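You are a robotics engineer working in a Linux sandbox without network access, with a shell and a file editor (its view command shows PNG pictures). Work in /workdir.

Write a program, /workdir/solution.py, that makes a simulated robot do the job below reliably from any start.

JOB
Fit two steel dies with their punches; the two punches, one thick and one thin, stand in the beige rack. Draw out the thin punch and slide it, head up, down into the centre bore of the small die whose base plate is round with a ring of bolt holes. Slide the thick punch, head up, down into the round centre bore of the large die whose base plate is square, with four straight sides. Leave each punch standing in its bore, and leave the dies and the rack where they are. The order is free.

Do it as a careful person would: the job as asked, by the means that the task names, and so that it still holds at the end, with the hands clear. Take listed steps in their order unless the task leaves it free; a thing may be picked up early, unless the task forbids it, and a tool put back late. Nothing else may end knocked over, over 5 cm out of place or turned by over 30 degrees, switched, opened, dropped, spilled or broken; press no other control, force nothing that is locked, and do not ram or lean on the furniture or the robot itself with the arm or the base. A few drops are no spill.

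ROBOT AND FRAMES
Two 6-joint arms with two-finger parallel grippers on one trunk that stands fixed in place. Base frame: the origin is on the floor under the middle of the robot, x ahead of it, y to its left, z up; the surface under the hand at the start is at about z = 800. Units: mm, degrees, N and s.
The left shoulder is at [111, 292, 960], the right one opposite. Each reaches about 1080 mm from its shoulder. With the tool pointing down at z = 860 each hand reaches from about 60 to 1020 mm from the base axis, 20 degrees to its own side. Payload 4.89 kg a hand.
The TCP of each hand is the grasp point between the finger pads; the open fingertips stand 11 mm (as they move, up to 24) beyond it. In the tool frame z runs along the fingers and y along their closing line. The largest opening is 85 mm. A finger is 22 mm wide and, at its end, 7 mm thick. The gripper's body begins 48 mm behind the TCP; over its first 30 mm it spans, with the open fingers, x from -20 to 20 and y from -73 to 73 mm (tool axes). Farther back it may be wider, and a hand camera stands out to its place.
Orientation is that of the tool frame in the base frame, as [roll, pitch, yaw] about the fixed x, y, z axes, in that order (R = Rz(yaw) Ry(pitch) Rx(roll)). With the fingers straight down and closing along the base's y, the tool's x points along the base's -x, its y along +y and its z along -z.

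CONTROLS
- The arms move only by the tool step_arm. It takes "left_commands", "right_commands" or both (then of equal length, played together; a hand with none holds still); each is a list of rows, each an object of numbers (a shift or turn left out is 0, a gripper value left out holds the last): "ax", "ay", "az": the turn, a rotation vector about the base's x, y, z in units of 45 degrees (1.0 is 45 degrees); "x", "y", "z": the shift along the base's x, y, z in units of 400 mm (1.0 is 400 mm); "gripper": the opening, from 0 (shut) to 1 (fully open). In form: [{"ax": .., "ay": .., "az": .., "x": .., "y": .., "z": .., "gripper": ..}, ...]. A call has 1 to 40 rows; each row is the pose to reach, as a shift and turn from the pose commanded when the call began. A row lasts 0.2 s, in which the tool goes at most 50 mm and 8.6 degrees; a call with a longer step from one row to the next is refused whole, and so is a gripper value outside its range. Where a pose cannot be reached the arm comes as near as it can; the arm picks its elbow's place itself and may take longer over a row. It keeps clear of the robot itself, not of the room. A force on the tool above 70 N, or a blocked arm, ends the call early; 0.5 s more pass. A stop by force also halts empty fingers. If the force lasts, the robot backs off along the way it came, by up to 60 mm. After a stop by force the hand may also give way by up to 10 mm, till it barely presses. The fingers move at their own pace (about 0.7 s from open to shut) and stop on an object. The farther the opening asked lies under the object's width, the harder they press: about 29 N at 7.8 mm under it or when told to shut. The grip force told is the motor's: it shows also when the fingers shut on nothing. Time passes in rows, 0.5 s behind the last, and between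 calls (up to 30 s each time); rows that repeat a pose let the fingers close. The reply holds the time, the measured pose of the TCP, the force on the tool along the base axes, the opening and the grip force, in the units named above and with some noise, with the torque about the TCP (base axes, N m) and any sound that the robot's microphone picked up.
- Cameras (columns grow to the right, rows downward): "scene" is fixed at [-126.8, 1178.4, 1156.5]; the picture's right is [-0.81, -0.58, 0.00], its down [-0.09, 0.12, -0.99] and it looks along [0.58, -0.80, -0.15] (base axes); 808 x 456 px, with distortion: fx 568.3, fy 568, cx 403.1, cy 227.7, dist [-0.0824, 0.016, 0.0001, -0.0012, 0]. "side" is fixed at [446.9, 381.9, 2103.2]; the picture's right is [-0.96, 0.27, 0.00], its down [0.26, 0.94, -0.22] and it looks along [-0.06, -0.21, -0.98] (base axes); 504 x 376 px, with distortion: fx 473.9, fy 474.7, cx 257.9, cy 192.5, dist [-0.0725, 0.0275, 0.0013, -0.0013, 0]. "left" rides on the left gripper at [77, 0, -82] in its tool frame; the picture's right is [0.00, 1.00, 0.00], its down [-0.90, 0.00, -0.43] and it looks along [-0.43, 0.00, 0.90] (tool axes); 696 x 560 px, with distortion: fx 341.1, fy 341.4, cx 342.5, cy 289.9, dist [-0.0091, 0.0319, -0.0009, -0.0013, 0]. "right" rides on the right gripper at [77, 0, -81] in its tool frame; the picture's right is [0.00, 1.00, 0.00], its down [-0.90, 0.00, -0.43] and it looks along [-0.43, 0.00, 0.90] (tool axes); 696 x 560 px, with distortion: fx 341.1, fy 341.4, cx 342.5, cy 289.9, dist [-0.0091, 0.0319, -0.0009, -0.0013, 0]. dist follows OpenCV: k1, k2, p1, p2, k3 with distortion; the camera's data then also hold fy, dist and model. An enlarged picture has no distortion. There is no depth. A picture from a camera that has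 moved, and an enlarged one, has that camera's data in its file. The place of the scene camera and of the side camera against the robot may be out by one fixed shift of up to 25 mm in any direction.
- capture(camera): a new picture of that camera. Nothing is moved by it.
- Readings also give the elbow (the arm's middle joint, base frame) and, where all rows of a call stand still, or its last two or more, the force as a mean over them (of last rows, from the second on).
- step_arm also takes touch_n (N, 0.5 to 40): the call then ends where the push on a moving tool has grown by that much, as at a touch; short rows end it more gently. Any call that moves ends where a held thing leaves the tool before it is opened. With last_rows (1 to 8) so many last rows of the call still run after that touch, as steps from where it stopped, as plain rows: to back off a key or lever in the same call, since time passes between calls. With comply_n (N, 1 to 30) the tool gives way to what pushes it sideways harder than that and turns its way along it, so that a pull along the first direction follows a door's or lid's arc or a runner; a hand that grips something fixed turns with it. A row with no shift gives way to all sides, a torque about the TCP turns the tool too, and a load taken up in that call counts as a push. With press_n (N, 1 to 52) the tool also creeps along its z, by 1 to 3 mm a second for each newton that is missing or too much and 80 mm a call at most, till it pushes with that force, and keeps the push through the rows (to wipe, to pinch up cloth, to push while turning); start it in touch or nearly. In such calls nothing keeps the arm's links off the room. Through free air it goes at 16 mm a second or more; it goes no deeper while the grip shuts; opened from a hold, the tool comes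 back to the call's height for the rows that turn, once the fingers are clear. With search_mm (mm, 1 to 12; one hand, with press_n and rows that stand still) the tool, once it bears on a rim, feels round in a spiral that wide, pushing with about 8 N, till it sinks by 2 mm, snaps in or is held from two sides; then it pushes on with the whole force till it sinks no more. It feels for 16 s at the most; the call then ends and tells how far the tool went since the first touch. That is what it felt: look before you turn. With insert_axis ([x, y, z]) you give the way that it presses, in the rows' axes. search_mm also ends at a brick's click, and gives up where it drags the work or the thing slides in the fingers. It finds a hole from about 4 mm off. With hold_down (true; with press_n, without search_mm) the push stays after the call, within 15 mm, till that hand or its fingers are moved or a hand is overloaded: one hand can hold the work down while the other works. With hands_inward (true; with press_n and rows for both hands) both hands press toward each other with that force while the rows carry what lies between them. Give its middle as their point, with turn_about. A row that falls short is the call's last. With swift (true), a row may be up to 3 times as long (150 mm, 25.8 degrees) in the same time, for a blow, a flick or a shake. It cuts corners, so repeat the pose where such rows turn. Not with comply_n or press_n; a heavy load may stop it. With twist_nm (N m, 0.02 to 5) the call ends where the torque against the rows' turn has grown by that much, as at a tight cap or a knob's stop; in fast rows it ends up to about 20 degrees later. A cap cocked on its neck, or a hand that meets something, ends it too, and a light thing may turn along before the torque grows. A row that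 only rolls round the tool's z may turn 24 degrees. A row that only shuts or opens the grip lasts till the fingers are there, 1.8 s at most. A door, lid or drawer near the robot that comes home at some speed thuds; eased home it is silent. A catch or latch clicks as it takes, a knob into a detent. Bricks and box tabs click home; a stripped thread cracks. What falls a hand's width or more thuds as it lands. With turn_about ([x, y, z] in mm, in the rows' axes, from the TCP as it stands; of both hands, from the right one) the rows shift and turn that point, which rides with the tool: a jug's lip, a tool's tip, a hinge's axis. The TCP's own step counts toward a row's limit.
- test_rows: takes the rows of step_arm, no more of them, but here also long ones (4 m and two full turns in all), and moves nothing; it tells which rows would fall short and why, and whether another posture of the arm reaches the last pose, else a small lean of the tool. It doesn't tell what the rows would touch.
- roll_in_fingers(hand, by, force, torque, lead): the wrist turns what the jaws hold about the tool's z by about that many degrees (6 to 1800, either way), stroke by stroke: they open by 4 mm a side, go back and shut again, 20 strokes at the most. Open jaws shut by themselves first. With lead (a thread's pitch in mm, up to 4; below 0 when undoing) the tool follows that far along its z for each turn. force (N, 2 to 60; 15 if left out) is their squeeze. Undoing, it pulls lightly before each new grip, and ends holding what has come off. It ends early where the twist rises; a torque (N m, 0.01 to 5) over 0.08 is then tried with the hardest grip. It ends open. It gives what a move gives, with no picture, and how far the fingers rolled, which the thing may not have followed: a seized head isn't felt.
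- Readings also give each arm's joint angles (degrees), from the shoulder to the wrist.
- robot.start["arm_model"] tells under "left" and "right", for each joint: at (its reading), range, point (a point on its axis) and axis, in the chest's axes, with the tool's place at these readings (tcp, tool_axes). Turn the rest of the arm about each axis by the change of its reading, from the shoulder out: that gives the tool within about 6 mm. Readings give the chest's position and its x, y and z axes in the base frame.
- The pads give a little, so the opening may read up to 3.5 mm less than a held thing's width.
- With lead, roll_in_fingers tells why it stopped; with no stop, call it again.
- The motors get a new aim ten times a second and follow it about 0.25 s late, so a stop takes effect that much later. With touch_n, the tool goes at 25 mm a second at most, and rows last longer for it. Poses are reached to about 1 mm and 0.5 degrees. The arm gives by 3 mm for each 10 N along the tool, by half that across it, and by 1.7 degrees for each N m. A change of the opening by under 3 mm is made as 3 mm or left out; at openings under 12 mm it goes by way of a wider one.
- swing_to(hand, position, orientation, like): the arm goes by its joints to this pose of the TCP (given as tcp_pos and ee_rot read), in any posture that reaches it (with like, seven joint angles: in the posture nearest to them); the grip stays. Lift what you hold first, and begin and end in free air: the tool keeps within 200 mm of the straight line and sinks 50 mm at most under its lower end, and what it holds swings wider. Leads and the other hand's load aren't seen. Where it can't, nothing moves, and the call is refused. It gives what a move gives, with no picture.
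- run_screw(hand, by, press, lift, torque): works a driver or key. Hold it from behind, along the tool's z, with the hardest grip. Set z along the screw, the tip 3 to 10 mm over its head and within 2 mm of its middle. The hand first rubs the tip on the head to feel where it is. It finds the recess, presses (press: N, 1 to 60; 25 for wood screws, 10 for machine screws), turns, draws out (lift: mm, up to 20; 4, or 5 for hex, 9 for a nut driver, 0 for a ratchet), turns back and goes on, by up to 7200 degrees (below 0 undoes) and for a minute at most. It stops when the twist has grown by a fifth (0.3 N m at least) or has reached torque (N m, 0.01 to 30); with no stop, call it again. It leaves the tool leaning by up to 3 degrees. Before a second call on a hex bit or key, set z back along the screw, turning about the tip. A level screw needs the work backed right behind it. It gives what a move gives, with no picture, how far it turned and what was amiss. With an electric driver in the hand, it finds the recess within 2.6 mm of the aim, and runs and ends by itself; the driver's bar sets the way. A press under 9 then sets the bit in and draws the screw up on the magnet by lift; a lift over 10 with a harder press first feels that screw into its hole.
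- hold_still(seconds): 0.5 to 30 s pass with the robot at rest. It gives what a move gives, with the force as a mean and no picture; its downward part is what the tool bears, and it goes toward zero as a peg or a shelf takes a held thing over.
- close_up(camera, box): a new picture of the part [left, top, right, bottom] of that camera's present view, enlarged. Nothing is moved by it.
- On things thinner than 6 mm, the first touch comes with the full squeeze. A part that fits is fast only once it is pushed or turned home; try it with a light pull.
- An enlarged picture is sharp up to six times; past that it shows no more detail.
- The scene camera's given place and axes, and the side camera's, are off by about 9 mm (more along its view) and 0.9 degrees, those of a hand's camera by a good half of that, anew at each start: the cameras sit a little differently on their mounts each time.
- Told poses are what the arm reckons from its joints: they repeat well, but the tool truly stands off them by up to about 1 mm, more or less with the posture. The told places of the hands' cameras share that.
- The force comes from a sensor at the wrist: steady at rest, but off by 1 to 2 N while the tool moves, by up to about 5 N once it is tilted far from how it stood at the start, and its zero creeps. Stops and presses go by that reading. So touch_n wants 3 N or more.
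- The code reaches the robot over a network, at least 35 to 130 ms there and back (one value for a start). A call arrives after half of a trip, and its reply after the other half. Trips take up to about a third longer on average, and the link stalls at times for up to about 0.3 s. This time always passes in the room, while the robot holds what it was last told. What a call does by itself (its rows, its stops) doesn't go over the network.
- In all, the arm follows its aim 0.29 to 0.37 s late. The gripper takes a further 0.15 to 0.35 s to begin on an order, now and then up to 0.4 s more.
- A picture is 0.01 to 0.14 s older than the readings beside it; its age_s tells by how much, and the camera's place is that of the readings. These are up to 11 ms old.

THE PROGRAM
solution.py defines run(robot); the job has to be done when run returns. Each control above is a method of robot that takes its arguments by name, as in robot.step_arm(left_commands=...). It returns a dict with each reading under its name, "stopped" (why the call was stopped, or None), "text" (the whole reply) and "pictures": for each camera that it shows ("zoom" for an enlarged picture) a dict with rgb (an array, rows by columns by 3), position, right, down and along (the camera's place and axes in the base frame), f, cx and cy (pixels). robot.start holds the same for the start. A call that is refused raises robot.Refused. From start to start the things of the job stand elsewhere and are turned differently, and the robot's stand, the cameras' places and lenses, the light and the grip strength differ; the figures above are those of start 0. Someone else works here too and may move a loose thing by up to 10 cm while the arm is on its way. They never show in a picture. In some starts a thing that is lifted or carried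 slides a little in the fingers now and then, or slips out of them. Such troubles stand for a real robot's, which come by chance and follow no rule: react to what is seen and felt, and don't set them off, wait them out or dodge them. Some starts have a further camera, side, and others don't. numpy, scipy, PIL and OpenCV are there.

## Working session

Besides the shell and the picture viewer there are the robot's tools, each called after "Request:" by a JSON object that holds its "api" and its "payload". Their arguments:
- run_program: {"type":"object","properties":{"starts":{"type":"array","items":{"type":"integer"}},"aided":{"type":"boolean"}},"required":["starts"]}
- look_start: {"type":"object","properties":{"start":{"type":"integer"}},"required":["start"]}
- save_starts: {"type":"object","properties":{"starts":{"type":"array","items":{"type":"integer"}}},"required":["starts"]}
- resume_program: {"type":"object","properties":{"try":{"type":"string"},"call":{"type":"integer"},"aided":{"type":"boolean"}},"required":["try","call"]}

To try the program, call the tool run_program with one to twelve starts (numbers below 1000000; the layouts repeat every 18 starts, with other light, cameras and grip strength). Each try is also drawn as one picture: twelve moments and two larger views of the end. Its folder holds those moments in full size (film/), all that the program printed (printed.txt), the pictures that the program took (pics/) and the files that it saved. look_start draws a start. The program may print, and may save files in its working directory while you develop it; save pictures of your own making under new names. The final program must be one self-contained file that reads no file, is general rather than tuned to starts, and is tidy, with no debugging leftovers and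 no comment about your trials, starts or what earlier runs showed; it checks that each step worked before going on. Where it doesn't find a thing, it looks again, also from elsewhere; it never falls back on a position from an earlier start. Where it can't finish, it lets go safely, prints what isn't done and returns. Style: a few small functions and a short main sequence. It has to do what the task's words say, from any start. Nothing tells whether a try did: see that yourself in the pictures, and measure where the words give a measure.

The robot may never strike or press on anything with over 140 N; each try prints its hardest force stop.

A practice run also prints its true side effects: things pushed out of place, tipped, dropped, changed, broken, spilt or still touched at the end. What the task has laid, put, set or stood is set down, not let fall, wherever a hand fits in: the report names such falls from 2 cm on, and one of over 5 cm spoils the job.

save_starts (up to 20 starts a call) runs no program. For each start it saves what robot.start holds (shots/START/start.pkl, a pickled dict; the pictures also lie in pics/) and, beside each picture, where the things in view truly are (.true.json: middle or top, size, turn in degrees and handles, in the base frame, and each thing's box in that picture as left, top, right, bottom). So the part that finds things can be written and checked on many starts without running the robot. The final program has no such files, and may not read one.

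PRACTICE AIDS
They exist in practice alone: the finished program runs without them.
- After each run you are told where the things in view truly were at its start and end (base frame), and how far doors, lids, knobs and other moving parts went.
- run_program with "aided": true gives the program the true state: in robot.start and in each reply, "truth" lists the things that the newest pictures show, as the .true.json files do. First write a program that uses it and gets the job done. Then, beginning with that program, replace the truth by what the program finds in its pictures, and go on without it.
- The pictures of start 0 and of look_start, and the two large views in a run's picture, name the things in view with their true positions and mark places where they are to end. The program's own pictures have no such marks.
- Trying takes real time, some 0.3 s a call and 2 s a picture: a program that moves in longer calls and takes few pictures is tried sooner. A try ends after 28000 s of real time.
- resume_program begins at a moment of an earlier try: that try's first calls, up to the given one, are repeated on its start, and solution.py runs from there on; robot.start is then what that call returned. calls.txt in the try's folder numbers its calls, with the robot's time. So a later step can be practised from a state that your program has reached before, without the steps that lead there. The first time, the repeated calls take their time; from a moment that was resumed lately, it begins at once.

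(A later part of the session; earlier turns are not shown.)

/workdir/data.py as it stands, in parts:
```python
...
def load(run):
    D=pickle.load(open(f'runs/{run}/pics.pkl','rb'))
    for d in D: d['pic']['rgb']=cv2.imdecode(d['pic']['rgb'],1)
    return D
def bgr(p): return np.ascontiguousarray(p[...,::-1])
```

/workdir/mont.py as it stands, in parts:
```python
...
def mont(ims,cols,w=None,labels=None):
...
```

View /workdir/view/a.png

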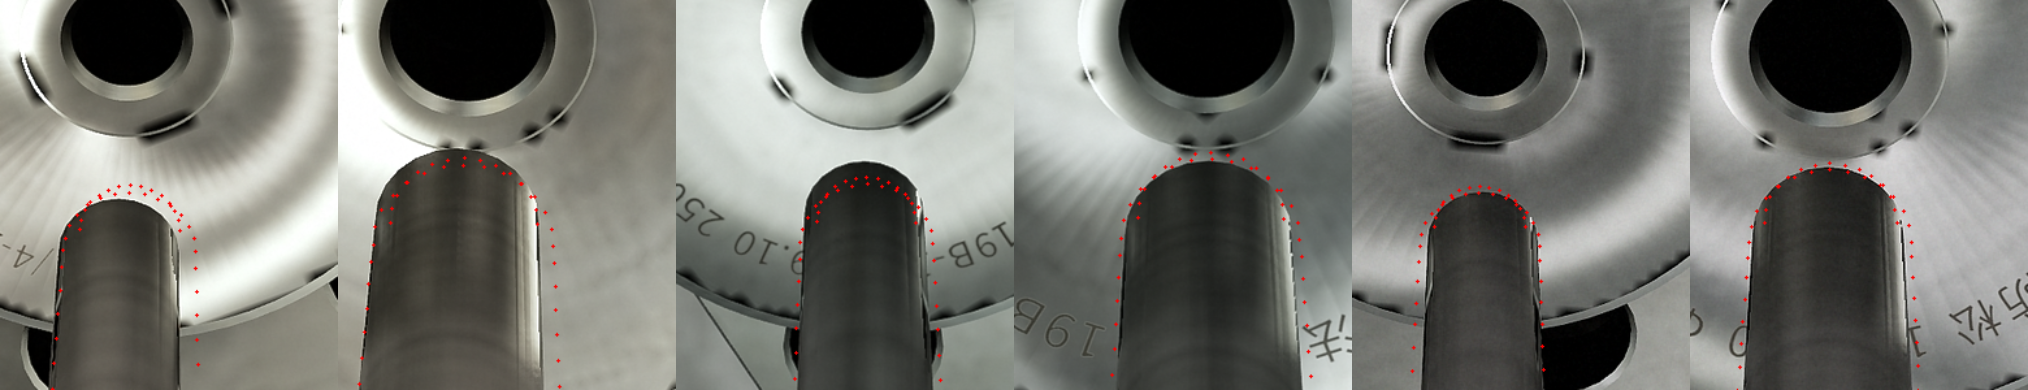

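```bash
cd /workdir; ls; cat lib1.py; cat vis.py; cat data.py; cat truth.py; cat mont.py
```

```text
M.pkl
data.py
lib0.py
lib1.py
mont.py
pics
runs
shots
solution.py
start0
t1.py
t2.py
t3.py
truth.py
view
vis.py
import numpy as np, cv2, pickle
from scipy.spatial.transform import Rotation as Rot
DOWN=Rot.from_euler('xyz',[180,0,180],degrees=True)
def yawed(a,tilt=0,side=0): return Rot.from_euler('z',a,degrees=True)*Rot.from_euler('y',tilt,degrees=True)*Rot.from_euler('x',side,degrees=True)*DOWN
LOGF=open('log.txt','w')
def log(*a): print(*a,file=LOGF,flush=True)
class R:
    def __init__(s,robot):
        s.r=robot; s.last=robot.start; s.aim={h:s.pose(h) for h in('left','right')}; s.pics=[]; s.T={}
        s.upd(robot.start)
    def upd(s,rep):
        for t in rep.get('truth',[]): s.T[t['name']]=t
    def pose(s,h='left'): return np.array(s.last[h+'_tcp_pos'],float),Rot.from_euler('xyz',s.last[h+'_ee_rot'],degrees=True)
    def move(s,p=None,rot=None,h='left',step=45,g=None,hold=1,**kw):
        p0,r0=s.aim[h]
        p=p0 if p is None else np.array(p,float); rot=r0 if rot is None else rot
        d=p-p0; w=np.degrees((rot*r0.inv()).as_rotvec())
        n=max(1,int(np.ceil(max(np.linalg.norm(d)/step,np.linalg.norm(w)/8))))
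        out=[]
        for k in list(range(1,n+1))+[n]*hold:
            t=k/n
            row=dict(zip('xyz',map(float,d*t/400)));row.update(zip(('ax','ay','az'),map(float,w*t/45)))
            if g is not None: row['gripper']=g/85
            out.append(row)
        l=s.last=s.r.step_arm(**{h+'_commands':out},**kw)
        s.aim[h]=s.pose(h) if l['stopped'] else (p,rot)
        log('move',h,np.round(p,1),'err',np.round(s.pose(h)[0]-p,1),np.round(np.degrees((s.pose(h)[1]*rot.inv()).as_rotvec()),1),'F',l[h+'_ft_force'],'w',l[h+'_width'],l[h+'_grip_force'],'t',l['time'],l['stopped'])
        return l
    def keep(s,tag,rep,pic):
        s.upd(rep); q=dict(pic); q['rgb']=cv2.imencode('.png',pic['rgb'])[1]
        s.pics.append(dict(tag=tag,pic=q,T=dict(s.T),tcp=s.last['left_tcp_pos'],rot=s.last['left_ee_rot'])); s.lastpic=pic; return pic
    def cap(s,tag,c='left'):
        r=s.r.capture(camera=c); return s.keep(tag,r,r['pictures'][c])
    def zoom(s,tag,P,half):
        p,rot=s.pose(); K=s.r.start['pictures']['left']
        r0=Rot.from_euler('xyz',s.r.start['left_ee_rot'],degrees=True); p0=np.array(s.r.start['left_tcp_pos'])
        Q=p0+r0.apply(rot.inv().apply(np.array(P)-p))
        u,v=proj(K,Q); hw=half*696/560
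        u=np.clip(u,hw,696-hw);v=np.clip(v,half,560-half)
        r=s.r.close_up(camera='left',box=[int(u-hw),int(v-half),int(u+hw),int(v+half)]); return s.keep(tag,r,r['pictures']['zoom'])
    def save(s): pickle.dump(s.pics,open('pics.pkl','wb'))
def proj(pic,P):
    d=np.asarray(P,float)-pic['position']
    z=d@pic['along']
    return np.stack([pic['cx']+pic['f']*(d@pic['right'])/z,pic['cy']+pic['f']*(d@pic['down'])/z],-1)
import cv2, numpy as np
from scipy.optimize import least_squares
from scipy.spatial.transform import Rotation
class View:
    def __init__(self,pic,mount=np.zeros(6)):
        self.pic=pic
        axes=np.array([pic['right'],pic['down'],pic['along']],float).T
        axes=Rotation.from_matrix(axes).as_matrix()
        self.position=np.array(pic['position'],float)+axes@mount[:3]
        self.axes=axes@Rotation.from_rotvec(mount[3:],degrees=True).as_matrix()
        self.K=np.array([[pic['f'],0,pic['cx']],[0,pic.get('fy',pic['f']),pic['cy']],[0,0,1.]])
        self.dist=np.array(pic.get('dist',np.zeros(5)),float)
        self.rgb=pic['rgb'].astype(np.float32); self.grey=self.rgb.mean(2)
    def project(self,P):
        c=(np.asarray(P,float)-self.position)@self.axes
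        z=np.maximum(c[...,2],1e-3); x=np.clip(c[...,0]/z,-2,2); y=np.clip(c[...,1]/z,-2,2)
        k1,k2,p1,p2,k3=self.dist; r=x*x+y*y; g=1+r*(k1+r*(k2+r*k3))
        xd=x*g+2*p1*x*y+p2*(r+2*x*x); yd=y*g+p1*(r+2*y*y)+2*p2*x*y
        return np.stack([self.K[0,0]*xd+self.K[0,2],self.K[1,1]*yd+self.K[1,2]],-1)
    def ray(self,uv):
        n=cv2.undistortPoints(np.asarray(uv,float).reshape(-1,1,2),self.K,self.dist).reshape(np.shape(uv))
        return np.concatenate([n,np.ones_like(n[...,:1])],-1)@self.axes.T
    def at_height(self,uv,z):
        d=self.ray(uv); return self.position+d*((z-self.position[2])/d[...,2:])
    def sample(self,P,img=None):
        img=self.grey if img is None else img
        uv=self.project(P).astype(np.float32); sh=uv.shape[:-1]
        o=cv2.remap(img,uv.reshape(-1,sh[-1],2),None,cv2.INTER_LINEAR,borderMode=cv2.BORDER_CONSTANT,borderValue=(np.nan,)*4)
        return o.reshape(sh+img.shape[2:])
    def plan(self,c,half,res,img=None):
        t=np.arange(-half,half+1e-6,res); X,Y=np.meshgrid(t,t,indexing='ij')
        G=np.stack([X,Y,0*X],-1)+c
        return self.sample(G,img),G
def circle_fit(P,scale=0.15,r=None):
    c=P.mean(0); r0=np.linalg.norm(P-c,axis=1).mean()
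    s=least_squares(lambda q:np.linalg.norm(P-q[:2],axis=1)-q[2],[*c,r0],loss='cauchy',f_scale=scale)
    return s.x[:2],s.x[2],np.mean(np.abs(s.fun)<2*scale)
def bore(v,c,r,reach=14):
    im,G=v.plan(c,reach+r,0.25); im=np.nan_to_num(im,nan=np.nanmedian(im))
    k=int(r*1.2/0.25)|1
    b=cv2.blur(im,(k,k)); n=int(r/0.25); b=b[n:-n,n:-n]
    c=G[n:-n,n:-n][np.unravel_index(np.argmin(b),b.shape)]
    a=np.linspace(0,2*np.pi,90,endpoint=False); U=np.stack([np.cos(a),np.sin(a),0*a],-1)
    for it in range(3):
        t=np.arange(0.3*r,r+2.5,0.04)
        pr=v.sample(c+U[:,None]*t[None,:,None])
        dark=np.median(pr[:,:5]); br=np.median(pr[:,-25:],axis=1)
        lvl=dark+0.5*(br-dark)
        below=pr<lvl[:,None]
        i=len(t)-1-np.argmax(below[:,::-1],axis=1)
        P=c[:2]+U[:,:2]*t[i][:,None]
        xy,rad,q=circle_fit(P); c=np.array([*xy,c[2]])
    return c,rad,q
def calibrate(pics,uvs,P0):
    def res(q):
        e=[(View0(p,q[3:]).project(q[:3])-uv)/p['f']*200/0.2 for p,uv in zip(pics,uvs)]
        return np.concatenate(e+[q[3:6]/[5,5,9],q[6:]/0.5])
    s=least_squares(res,np.r_[P0,np.zeros(6)],x_scale=[1,1,1,1,1,1,.2,.2,.2])
    return s
def View0(p,m):
    q=dict(p);q['rgb']=np.zeros((1,1,3));return View(q,m)
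def bore2(v,c,r,ch=0.75,reach=14,free=False):
    im,G=v.plan(c,reach+r,0.25); im=np.nan_to_num(im,nan=np.nanmedian(im))
    k=int(r*1.3/0.25)|1
    b=cv2.blur(im,(k,k)); n=int(r/0.25); b=b[n:-n,n:-n]
    c=G[n:-n,n:-n][np.unravel_index(np.argmin(b),b.shape)]
    a=np.linspace(0,2*np.pi,90,endpoint=False); U=np.stack([np.cos(a),np.sin(a),0*a],-1)
    sh=(v.position-c)[:2]/(v.position-c)[2]
    for it in range(3):
        t=np.arange(0.3*r,r+2.5,0.04)
        pr=v.sample(c+U[:,None]*t[None,:,None])
        g=cv2.GaussianBlur(np.gradient(pr,axis=1),(0,0),2.5,sigmaY=0.3)
        dark=np.median(pr[:,:5]); br=np.median(pr[:,-25:],axis=1)
        g[pr>(dark+0.85*(br-dark))[:,None]]=0
        P=c[:2]+U[:,:2]*t[np.argmax(g,axis=1)][:,None]
        def res(q):
            rr,cc=(q[2],q[3]) if free else (r,ch)
            o=np.linalg.norm(P-q[:2],axis=1)-rr; i=np.linalg.norm(P-q[:2]-sh*cc,axis=1)-(rr-cc)
            return np.where(np.abs(o)<np.abs(i),o,i)
        if it==0:
            c=np.array([*circle_fit(P,1.0)[0],c[2]]); continue
        best=None
        for st in (0,-0.5,-1.0):
            s=least_squares(res,[*(c[:2]+(st*sh if it==1 else 0)),r,ch][:4 if free else 2],loss='cauchy',f_scale=0.1)
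            if best is None or s.cost<best.cost: best=s
        c=np.array([*best.x[:2],c[2]])
    return c,best.x[2:],np.mean(np.abs(best.fun)<0.2)
import pickle,cv2,numpy as np
def load(run):
    D=pickle.load(open(f'runs/{run}/pics.pkl','rb'))
    for d in D: d['pic']['rgb']=cv2.imdecode(d['pic']['rgb'],1)
    return D
def bgr(p): return np.ascontiguousarray(p[...,::-1])
import json,glob,pickle
def truth(s):
    T={}
    for f in glob.glob(f'shots/{s}/pics/*.true.json'):
        for t in json.load(open(f))['things']:
            T.setdefault(t['name'],t)
    return T
if __name__=='__main__':
    import sys
    for s in (map(int,sys.argv[1:]) if len(sys.argv)>1 else range(18)):
        T=truth(s); st=pickle.load(open(f'shots/{s}/start.pkl','rb'))
        print('==',s,st['left_tcp_pos'],st['left_ee_rot'],st['right_tcp_pos'],st['right_ee_rot'],st['chest position'],st['pictures']['scene']['position'])
        for n,t in T.items():
            if any(k in n for k in('punch','bore','flanged','round')) and 'bag' not in n and 'hex' not in n:
                print('  ',n,t.get('centre',t.get('top')),t.get('size'),t.get('yaw'),t.get('foot_top_z'))
        print('   others',[(n,t.get('centre')) for n,t in T.items() if not (any(k in n for k in('punch','bore','flanged','round')) and 'bag' not in n and 'hex' not in n) and 'moves' not in t])
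import cv2,numpy as np,sys
def mont(ims,cols,w=None,labels=None):
    if w: ims=[cv2.resize(i,(w,int(i.shape[0]*w/i.shape[1])),interpolation=cv2.INTER_AREA) for i in ims]
    H=max(i.shape[0] for i in ims);W=max(i.shape[1] for i in ims)
    rows=(len(ims)+cols-1)//cols
    o=np.zeros((rows*H,cols*W,3),np.uint8)
    for k,i in enumerate(ims):
        y,x=k//cols*H,k%cols*W
        o[y:y+i.shape[0],x:x+i.shape[1]]=i
        if labels: cv2.putText(o,str(labels[k]),(x+4,y+16),0,0.5,(0,0,255),1)
    return o
```

```bash
cd /workdir; sed -n '/^def run/,$p' solution.py; ls runs; ls runs/005_start13; ls shots/0 shots/0/pics; cat shots/0/pics/*scene*.true.json | head -100
```

```text
def run(robot):
    r=R(robot); T=r.T
    r.move([380,-460,1170],DOWN,h='right')
    r.move([400,280,1170],DOWN); r.cap('survey')
    r.move([400,-40,1170],DOWN); r.cap('survey')
    for bn,z in(('19b-410 die bore',856),('19b-110 die bore',844)):
        B=np.array(T[bn]['top']);B[2]=z
        r.move(B+[77,0,130],DOWN); r.zoom('top'+bn[4],B,125)
    for yaw,tilt,side,off in((0,0,0,(0,0,100)),(0,0,0,(60,0,100)),(70,0,0,(0,0,100)),(-70,0,0,(0,0,100)),(0,25,0,(-20,0,110)),(0,-25,0,(0,0,110)),(0,0,25,(0,0,110)),(0,0,-25,(0,0,110)),(0,0,0,(0,60,120)),(0,0,0,(0,0,200))):
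        rot=yawed(yaw,tilt,side)
        r.move(B-rot.apply([off[0],off[1],off[2]])*1.0 if False else B+rot.apply([-off[0],off[1],-off[2]]),rot); r.zoom('cal',B,50)
    for pn,bn,z in(('thin punch','19b-110 die bore',844),('thick punch','19b-410 die bore',856)):
        gz=875
        C=np.array(T['punch rack']['centre']);P=np.array(T[pn]['centre'])
        r.move([C[0]+77,C[1],980],DOWN,g=40); r.zoom('rack',C+[0,0,18],130)
        r.move([P[0]+77,P[1],945],DOWN); r.zoom('head',P+[0,0,48],50)
        r.move([P[0],P[1],935],DOWN); r.cap('pregrip')
        r.move([P[0],P[1],gz],DOWN,step=25,touch_n=10)
        r.move(None,None,g=0,hold=4)
        r.move([P[0],P[1],gz+40],DOWN,step=10)
        r.move([P[0],P[1],gz+115],DOWN); r.zoom('lifted',[P[0],P[1],gz+115-55],50)
        B=np.array(T[bn]['top']);B[2]=z
        r.move([B[0],B[1],gz+115],DOWN); r.cap('overdie')
        L=70.5
        r.move([B[0],B[1],z+L+32],DOWN); r.zoom('hover',B+[0,0,30],50)
        r.move([B[0],B[1],z+L+5],DOWN)
        r.move([B[0],B[1],z+L-12],DOWN,step=5,touch_n=6)
        if r.last['stopped']: 
            r.last=robot.step_arm(left_commands=[{}]*3,press_n=10,search_mm=3); r.aim['left']=r.pose(); log('search',r.last['stopped'])
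        r.cap('in')
        r.move([B[0],B[1],z+26],DOWN,step=5,touch_n=6)
        r.move(None,None,g=40,hold=3)
        r.move([B[0],B[1],980],DOWN); r.zoom('done',B+[0,0,20],110)
        r.move([B[0]+77,B[1],945],DOWN); r.zoom('donetop',B+[0,0,20],110)
    r.save()
002_start0
003_start0
004_start1
004_start10
004_start11
004_start12
004_start2
004_start3
004_start4
004_start5
004_start6
004_start7
004_start8
004_start9
005_start13
005_start14
005_start15
005_start16
005_start17
005_start24
calls.txt
film
film.png
log.txt
pics
pics.pkl
printed.txt
solution.py
shots/0:
pics
start.pkl

shots/0/pics:
000_left.json
000_left.png
000_left.true.json
000_right.json
000_right.png
000_right.true.json
000_scene.json
000_scene.png
000_scene.true.json
000_side.json
000_side.png
000_side.true.json
{"time_s": 0.0, "things": [{"name": "thin punch", "centre": [462.0, -80.0, 853.0], "size": [12.0, 12.0, 95.0], "yaw": -90.0, "tilt": 0, "foot_top_z": [806.0, 901.0], "box": [506, 249, 511, 276]}, {"name": "19b-110 die bore", "top": [448.0, 187.0, 800.0], "size": [9.0, 9.0], "yaw": -113.0}, {"name": "thick punch", "centre": [498.0, -80.0, 853.0], "size": [15.0, 15.0, 95.0], "yaw": -90.0, "tilt": 0, "foot_top_z": [806.0, 901.0], "box": [491, 247, 498, 274]}, {"name": "19b-410 die bore", "top": [556.0, 396.0, 800.0], "size": [12.0, 12.0], "yaw": 178.0}, {"name": "square-flanged die", "centre": [556.0, 382.0, 828.0], "size": [106.0, 110.0, 56.0], "yaw": 176.0, "tilt": 0, "foot_top_z": [800.0, 856.0], "box": [312, 297, 385, 343]}, {"name": "punch rack", "centre": [480.0, -80.0, 818.0], "size": [116.0, 80.0, 36.0], "yaw": -90.0, "tilt": 0, "foot_top_z": [800.0, 836.0], "box": [474, 268, 525, 296]}, {"name": "small parts tray", "centre": [585.0, -80.0, 810.0], "size": [125.0, 75.0, 20.0], "yaw": -90.0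, "tilt": 0, "foot_top_z": [800.0, 820.0], "box": [439, 268, 486, 288]}, {"name": "field meter", "centre": [492.0, -270.0, 816.0], "size": [140.0, 185.0, 33.0], "yaw": -90.0, "tilt": 0, "foot_top_z": [800.0, 833.0], "box": [486, 256, 568, 284]}, {"name": "hex die insert", "centre": [762.0, 335.0, 806.0], "size": [27.0, 27.0, 13.0], "yaw": -90.0, "tilt": 0, "foot_top_z": [800.0, 813.0], "box": [289, 296, 302, 306]}, {"name": "small hex key", "centre": [665.0, -275.0, 809.0], "size": [191.0, 81.0, 19.0], "yaw": -90.0, "tilt": 0, "foot_top_z": [800.0, 819.0], "box": [444, 256, 500, 270]}, {"name": "field meter's power key", "centre": [430.0, -316.0, 832.0], "handles": [[430.0, -316.0, 833.0]], "moves": "slides", "axis": [0.0, 0.0, -1.0], "now": -0.0, "shut_open": [0.0, 2.0]}, {"name": "large hex die lock screw", "centre": [827.0, 318.0, 844.0], "moves": "turns", "axis": [0.0, 0.0, 1.0], "pivot": [827.0, 318.0, 852.0], "now": 0.0, "shut_open": [0.0, 360.0], "box": [272, 268, 290, 272]}, {"name": "large hex die", "centre": [827.0, 318.0, 831.0], "size": [120.0, 77.0, 63.0], "yaw": -93.0, "tilt": 0, "foot_top_z": [800.0, 863.0], "box": [254, 268, 308, 302]}, {"name": "small hex-bored die", "centre": [894.0, 474.0, 822.0], "size": [98.0, 58.0, 44.0], "yaw": -96.0, "tilt": 0, "foot_top_z": [800.0, 844.0], "box": [179, 282, 228, 313]}, {"name": "stub punch bag", "centre": [724.0, 110.0, 837.0], "size": [162.0, 75.0, 73.0], "yaw": -90.0, "tilt": 0, "foot_top_z": [800.0, 873.0], "box": [343, 258, 401, 289]}, {"name": "large hex key", "centre": [778.0, -355.0, 812.0], "size": [238.0, 104.0, 24.0], "yaw": -90.0, "tilt": 0, "foot_top_z": [800.0, 824.0], "box": [419, 245, 486, 263]}]}
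```

```bash
cd /workdir; cat > t4.py <<'E'
from data import *; from mont import mont
ims=[];lab=[]
for run in ['005_start13','005_start16','005_start17','005_start24']:
    D=load(run)
    for d in D:
        if d['tag'] in('survey',): ims.append(bgr(d['pic']['rgb'])); lab.append(run+d['tag'])
cv2.imwrite('view/a.png',mont(ims,4,480,lab))
ims=[];lab=[]
D=load('005_start16')
for d in D:
    if d['tag'] not in('survey','cal'): ims.append(bgr(d['pic']['rgb'])); lab.append(d['tag'])
cv2.imwrite('view/b.png',mont(ims,5,390,lab))
print({k:(v if k!='rgb' else v.shape) for k,v in D[0]['pic'].items()})
print({k:(v if k!='rgb' else v.shape) for k,v in D[2]['pic'].items()})
E
python t4.py; python truth.py | grep -v others | head -120
```

```text
{'position': array([ 323.1,  280.1, 1251.7]), 'right': array([1.5e-03, 1.0e+00, 9.0e-04]), 'down': array([ 0.9028, -0.0017,  0.4301]), 'along': array([ 4.301e-01,  2.000e-04, -9.028e-01]), 'f': 341.1, 'cx': 342.5, 'cy': 289.9, 'fy': 341.4, 'dist': array([-0.0091,  0.0319, -0.0009, -0.0013,  0.    ]), 'model': 'radial', 'age_s': 0.095, 'rgb': (560, 696, 3)}
{'position': array([ 467.2,  298.1, 1067.7]), 'right': array([1.9e-03, 1.0e+00, 6.0e-04]), 'down': array([ 0.903 , -0.002 ,  0.4298]), 'along': array([ 4.298e-01, -3.000e-04, -9.030e-01]), 'f': 763.1, 'cx': 349.4, 'cy': 641.2, 'age_s': 0.093, 'rgb': (562, 696, 3)}
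== 0 [598.7, 490.3, 1076.9] [180.0, 0.0, -180.0] [546.5, -125.6, 1122.1] [-180.0, 0.0, 180.0] [-0.0, 0.0, 960.1] [-126.8 1178.4 1156.5]
   thin punch [462.0, -80.0, 853.0] [12.0, 12.0, 95.0] -90.0 [806.0, 901.0]
   19b-110 die bore [448.0, 187.0, 800.0] [9.0, 9.0] -113.0 None
   thick punch [498.0, -80.0, 853.0] [15.0, 15.0, 95.0] -90.0 [806.0, 901.0]
   19b-410 die bore [556.0, 396.0, 800.0] [12.0, 12.0] 178.0 None
   square-flanged die [556.0, 382.0, 828.0] [106.0, 110.0, 56.0] 176.0 [800.0, 856.0]
   punch rack [480.0, -80.0, 818.0] [116.0, 80.0, 36.0] -90.0 [800.0, 836.0]
== 1 [507.6, 237.9, 1073.5] [180.0, 0.0, -180.0] [524.0, -200.3, 1144.7] [-179.9, 0.0, -180.0] [-0.1, 0.0, 960.2] [ 156.7  762.3 1230.1]
   thin punch [362.0, -130.0, 853.0] [12.0, 12.0, 95.0] -90.0 [806.0, 901.0]
   19b-110 die bore [318.0, 18.0, 800.0] [9.0, 9.0] -129.0 None
   thick punch [398.0, -130.0, 853.0] [15.0, 15.0, 95.0] -90.0 [806.0, 901.0]
   19b-410 die bore [512.0, 266.0, 800.0] [12.0, 12.0] 102.0 None
   square-flanged die [499.0, 262.0, 828.0] [106.0, 110.0, 56.0] 101.0 [800.0, 856.0]
   punch rack [380.0, -130.0, 818.0] [116.0, 80.0, 36.0] -90.0 [800.0, 836.0]
== 2 [564.3, 285.3, 1071.8] [180.0, 0.0, 180.0] [531.7, -178.4, 1068.4] [-179.9, 0.0, -180.0] [-0.0, -0.2, 960.1] [ 243.7 -681.6 1175.1]
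   thin punch [362.0, -180.0, 853.0] [12.0, 12.0, 95.0] -90.0 [806.0, 901.0]
   19b-110 die bore [337.0, 93.0, 800.0] [9.0, 9.0] 27.0 None
   thick punch [398.0, -180.0, 853.0] [15.0, 15.0, 95.0] -90.0 [806.0, 901.0]
   19b-410 die bore [494.0, 258.0, 800.0] [12.0, 12.0] -160.0 None
   square-flanged die [499.0, 245.0, 828.0] [106.0, 110.0, 56.0] -162.0 [800.0, 856.0]
   punch rack [380.0, -180.0, 818.0] [116.0, 80.0, 36.0] -90.0 [800.0, 836.0]
== 3 [587.6, 327.5, 1107.2] [180.0, 0.0, 180.0] [599.4, -171.5, 1090.0] [179.9, 0.0, -180.0] [0.0, 0.1, 959.9] [ 334.3  209.6 2097.3]
   thin punch [412.0, -130.0, 853.0] [12.0, 12.0, 95.0] -90.0 [806.0, 901.0]
   19b-110 die bore [366.0, 133.0, 800.0] [9.0, 9.0] -80.0 None
   thick punch [448.0, -130.0, 853.0] [15.0, 15.0, 95.0] -90.0 [806.0, 901.0]
   19b-410 die bore [420.0, 300.0, 800.0] [12.0, 12.0] -38.0 None
   punch rack [430.0, -130.0, 818.0] [116.0, 80.0, 36.0] -90.0 [800.0, 836.0]
   square-flanged die [428.0, 311.0, 828.0] [106.0, 110.0, 56.0] -39.0 [800.0, 856.0]
== 4 [518.9, 303.6, 1038.1] [-180.0, 0.0, 179.9] [566.8, -188.4, 1050.3] [-180.0, 0.0, 180.0] [0.0, -0.0, 960.0] [ 564.   257.4 2085.6]
   thin punch [412.0, -130.0, 853.0] [12.0, 12.0, 95.0] -90.0 [806.0, 901.0]
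   19b-110 die bore [403.0, 138.0, 800.0] [9.0, 9.0] -66.0 None
   thick punch [448.0, -130.0, 853.0] [15.0, 15.0, 95.0] -90.0 [806.0, 901.0]
   square-flanged die [548.0, 380.0, 828.0] [106.0, 110.0, 56.0] -43.0 [800.0, 856.0]
   punch rack [430.0, -130.0, 818.0] [116.0, 80.0, 36.0] -90.0 [800.0, 836.0]
   round-flanged die [413.0, 141.0, 822.0] [102.0, 81.0, 44.0] -71.0 [800.0, 844.0]
== 5 [526.0, 286.6, 1088.1] [-180.0, 0.0, -180.0] [525.5, -194.8, 1107.8] [179.9, 0.0, 179.9] [-0.1, -0.1, 959.9] [ 571.1   33.1 1711.5]
   thin punch [362.0, -130.0, 853.0] [12.0, 12.0, 95.0] -90.0 [806.0, 901.0]
   19b-110 die bore [372.0, 31.0, 800.0] [9.0, 9.0] -89.0 None
   thick punch [398.0, -130.0, 853.0] [15.0, 15.0, 95.0] -90.0 [806.0, 901.0]
   square-flanged die [467.0, 342.0, 828.0] [106.0, 110.0, 56.0] -85.0 [800.0, 856.0]
   punch rack [380.0, -130.0, 818.0] [116.0, 80.0, 36.0] -90.0 [800.0, 836.0]
== 6 [634.0, 230.6, 1043.6] [-180.0, 0.0, 180.0] [581.5, -391.6, 1141.6] [-179.9, 0.0, 180.0] [-0.0, -0.1, 960.1] [ 6.1930e+02 -1.5000e+00  1.7606e+03]
   thin punch [362.0, -180.0, 853.0] [12.0, 12.0, 95.0] -90.0 [806.0, 901.0]
   19b-110 die bore [369.0, 16.0, 800.0] [9.0, 9.0] -95.0 None
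   thick punch [398.0, -180.0, 853.0] [15.0, 15.0, 95.0] -90.0 [806.0, 901.0]
   square-flanged die [404.0, 151.0, 828.0] [106.0, 110.0, 56.0] -12.0 [800.0, 856.0]
   large round-bored die [842.0, 86.0, 828.0] [119.0, 79.0, 56.0] -92.0 [800.0, 856.0]
== 7 [659.8, 176.2, 1048.9] [180.0, 0.0, -180.0] [545.1, -267.4, 1101.6] [-180.0, 0.0, 180.0] [-0.1, 0.1, 960.0] [-249.7 -826.5 1342.9]
   thin punch [462.0, -180.0, 853.0] [12.0, 12.0, 95.0] -90.0 [806.0, 901.0]
   19b-110 die bore [454.0, -22.0, 800.0] [9.0, 9.0] -57.0 None
   thick punch [498.0, -180.0, 853.0] [15.0, 15.0, 95.0] -90.0 [806.0, 901.0]
   square-flanged die [469.0, 188.0, 828.0] [106.0, 110.0, 56.0] -151.0 [800.0, 856.0]
   punch rack [480.0, -180.0, 818.0] [116.0, 80.0, 36.0] -90.0 [800.0, 836.0]
== 8 [608.0, 247.6, 1118.1] [180.0, 0.1, -180.0] [562.5, -302.0, 1101.5] [180.0, 0.0, 180.0] [-0.1, -0.1, 960.0] [1198.8 -755.6 1271.6]
   thin punch [462.0, -180.0, 853.0] [12.0, 12.0, 95.0] -90.0 [806.0, 901.0]
   19b-110 die bore [583.0, -46.0, 800.0] [9.0, 9.0] 38.0 None
   thick punch [498.0, -180.0, 853.0] [15.0, 15.0, 95.0] -90.0 [806.0, 901.0]
   19b-410 die bore [494.0, 300.0, 800.0] [12.0, 12.0] -114.0 None
   square-flanged die [507.0, 295.0, 828.0] [106.0, 110.0, 56.0] -115.0 [800.0, 856.0]
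   punch rack [480.0, -180.0, 818.0] [116.0, 80.0, 36.0] -90.0 [800.0, 836.0]
   round-flanged die [578.0, -38.0, 822.0] [102.0, 81.0, 44.0] 32.0 [800.0, 844.0]
== 9 [561.3, 297.3, 1041.0] [180.0, 0.0, 179.9] [572.9, -191.4, 1044.1] [-180.0, 0.1, 179.9] [0.0, 0.0, 960.0] [ 636.4 -640.8 1091.2]
   thin punch [412.0, -180.0, 853.0] [12.0, 12.0, 95.0] -90.0 [806.0, 901.0]
   19b-110 die bore [418.0, 75.0, 800.0] [9.0, 9.0] 43.0 None
   thick punch [448.0, -180.0, 853.0] [15.0, 15.0, 95.0] -90.0 [806.0, 901.0]
   square-flanged die [547.0, 305.0, 828.0] [106.0, 110.0, 56.0] -141.0 [800.0, 856.0]
   punch rack [430.0, -180.0, 818.0] [116.0, 80.0, 36.0] -90.0 [800.0, 836.0]
   round-flanged die [412.0, 83.0, 822.0] [102.0, 81.0, 44.0] 38.0 [800.0, 844.0]
== 10 [535.6, 166.0, 1038.4] [180.0, 0.0, 180.0] [498.8, -255.2, 1059.3] [180.0, 0.0, 180.0] [-0.0, 0.1, 959.9] [ 907.1 -529.1 1196.5]
   thin punch [462.0, -180.0, 853.0] [12.0, 12.0, 95.0] -90.0 [806.0, 901.0]
   19b-110 die bore [420.0, 115.0, 800.0] [9.0, 9.0] 20.0 None
   thick punch [498.0, -180.0, 853.0] [15.0, 15.0, 95.0] -90.0 [806.0, 901.0]
   19b-410 die bore [608.0, 122.0, 800.0] [12.0, 12.0] 116.0 None
   square-flanged die [596.0, 115.0, 828.0] [106.0, 110.0, 56.0] 114.0 [800.0, 856.0]
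   punch rack [480.0, -180.0, 818.0] [116.0, 80.0, 36.0] -90.0 [800.0, 836.0]
   round-flanged die [417.0, 125.0, 822.0] [102.0, 81.0, 44.0] 15.0 [800.0, 844.0]
== 11 [634.7, 451.7, 1128.9] [-180.0, 0.0, 180.0] [473.0, -31.6, 1121.4] [-180.0, 0.1, -179.9] [0.1, -0.1, 960.0] [ 187.1 -624.4 1137.1]
   thin punch [412.0, -80.0, 853.0] [12.0, 12.0, 95.0] -90.0 [806.0, 901.0]
   19b-110 die bore [402.0, 284.0, 800.0] [9.0, 9.0] 25.0 None
   thick punch [448.0, -80.0, 853.0] [15.0, 15.0, 95.0] -90.0 [806.0, 901.0]
   19b-410 die bore [570.0, 360.0, 800.0] [12.0, 12.0] -68.0 None
   punch rack [430.0, -80.0, 818.0] [116.0, 80.0, 36.0] -90.0 [800.0, 836.0]
   square-flanged die [583.0, 366.0, 828.0] [106.0, 110.0, 56.0] -69.0 [800.0, 856.0]
   small round-bored die [903.0, 473.0, 822.0] [98.0, 59.0, 44.0] -96.0 [800.0, 844.0]
== 12 [508.8, 314.0, 1106.0] [180.0, 0.0, 180.0] [529.7, -182.6, 1124.3] [179.9, 0.1, 179.9] [-0.0, 0.0, 960.1] [ 206.6 -652.  1157.4]
   thin punch [462.0, -130.0, 853.0] [12.0, 12.0, 95.0] -90.0 [806.0, 901.0]
   19b-110 die bore [546.0, 87.0, 800.0] [9.0, 9.0] -10.0 None
   thick punch [498.0, -130.0, 853.0] [15.0, 15.0, 95.0] -90.0 [806.0, 901.0]
   square-flanged die [609.0, 336.0, 828.0] [106.0, 110.0, 56.0] 41.0 [800.0, 856.0]
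   punch rack [480.0, -130.0, 818.0] [116.0, 80.0, 36.0] -90.0 [800.0, 836.0]
   round-flanged die [549.0, 97.0, 822.0] [102.0, 81.0, 44.0] -16.0 [800.0, 844.0]
== 13 [521.9, 205.4, 1096.6] [-180.0, 0.0, -180.0] [524.0, -198.8, 1096.0] [179.9, 0.0, -180.0] [0.0, -0.1, 960.0] [-264.8 -793.8 1355.1]
   thin punch [412.0, -130.0, 853.0] [12.0, 12.0, 95.0] -90.0 [806.0, 901.0]
   19b-110 die bore [529.0, 93.0, 800.0] [9.0, 9.0] -67.0 None
   thick punch [448.0, -130.0, 853.0] [15.0, 15.0, 95.0] -90.0 [806.0, 901.0]
   19b-410 die bore [520.0, 285.0, 800.0] [12.0, 12.0] 153.0 None
   square-flanged die [514.0, 272.0, 828.0] [106.0, 110.0, 56.0] 152.0 [800.0, 856.0]
   round-flanged die [539.0, 96.0, 822.0] [102.0, 81.0, 44.0] -72.0 [800.0, 844.0]
   punch rack [430.0, -130.0, 818.0] [116.0, 80.0, 36.0] -90.0 [800.0, 836.0]
== 14 [688.9, 246.1, 1039.1] [-180.0, 0.0, 180.0] [640.1, -321.3, 1061.9] [180.0, 0.0, 180.0] [0.0, 0.0, 960.1] [ 225.7   80.3 2147.2]
   thin punch [412.0, -180.0, 853.0] [12.0, 12.0, 95.0] -90.0 [806.0, 901.0]
   19b-110 die bore [375.0, 56.0, 800.0] [9.0, 9.0] 127.0 None
   thick punch [448.0, -180.0, 853.0] [15.0, 15.0, 95.0] -90.0 [806.0, 901.0]
   small round-bored die [903.0, 373.0, 822.0] [98.0, 59.0, 44.0] -96.0 [800.0, 844.0]
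== 15 [541.7, 142.8, 1040.4] [180.0, 0.0, 180.0] [582.8, -399.4, 1074.0] [-180.0, 0.0, 180.0] [0.2, -0.2, 960.1] [ 688.5  -93.7 2081.2]
   thin punch [462.0, -180.0, 853.0] [12.0, 12.0, 95.0] -90.0 [806.0, 901.0]
   19b-110 die bore [425.0, -6.0, 800.0] [9.0, 9.0] 93.0 None
   thick punch [498.0, -180.0, 853.0] [15.0, 15.0, 95.0] -90.0 [806.0, 901.0]
   square-flanged die [606.0, 130.0, 828.0] [106.0, 110.0, 56.0] 81.0 [800.0, 856.0]
   round-flanged die [415.0, -6.0, 822.0] [102.0, 81.0, 44.0] 88.0 [800.0, 844.0]
   punch rack [480.0, -180.0, 818.0] [116.0, 80.0, 36.0] -90.0 [800.0, 836.0]
== 16 [486.2, 279.0, 1143.1] [180.0, 0.0, 179.9] [618.2, -170.9, 1104.5] [-180.0, 0.0, 180.0] [-0.0, -0.2, 960.1] [1057.6 -273.7 1090.9]
   thin punch [362.0, -130.0, 853.0] [12.0, 12.0, 95.0] -90.0 [806.0, 901.0]
   19b-110 die bore [338.0, 105.0, 800.0] [9.0, 9.0] 36.0 None
   thick punch [398.0, -130.0, 853.0] [15.0, 15.0, 95.0] -90.0 [806.0, 901.0]
   square-flanged die [476.0, 308.0, 828.0] [106.0, 110.0, 56.0] -46.0 [800.0, 856.0]
   punch rack [380.0, -130.0, 818.0] [116.0, 80.0, 36.0] -90.0 [800.0, 836.0]
== 17 [566.2, 211.3, 1130.0] [-179.9, 0.0, 180.0] [576.1, -317.5, 1131.7] [180.0, 0.0, -180.0] [-0.0, -0.1, 960.0] [  -18.3 -1041.2  1234.1]
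   thin punch [462.0, -180.0, 853.0] [12.0, 12.0, 95.0] -90.0 [806.0, 901.0]
   19b-110 die bore [607.0, -48.0, 800.0] [9.0, 9.0] -17.0 None
```

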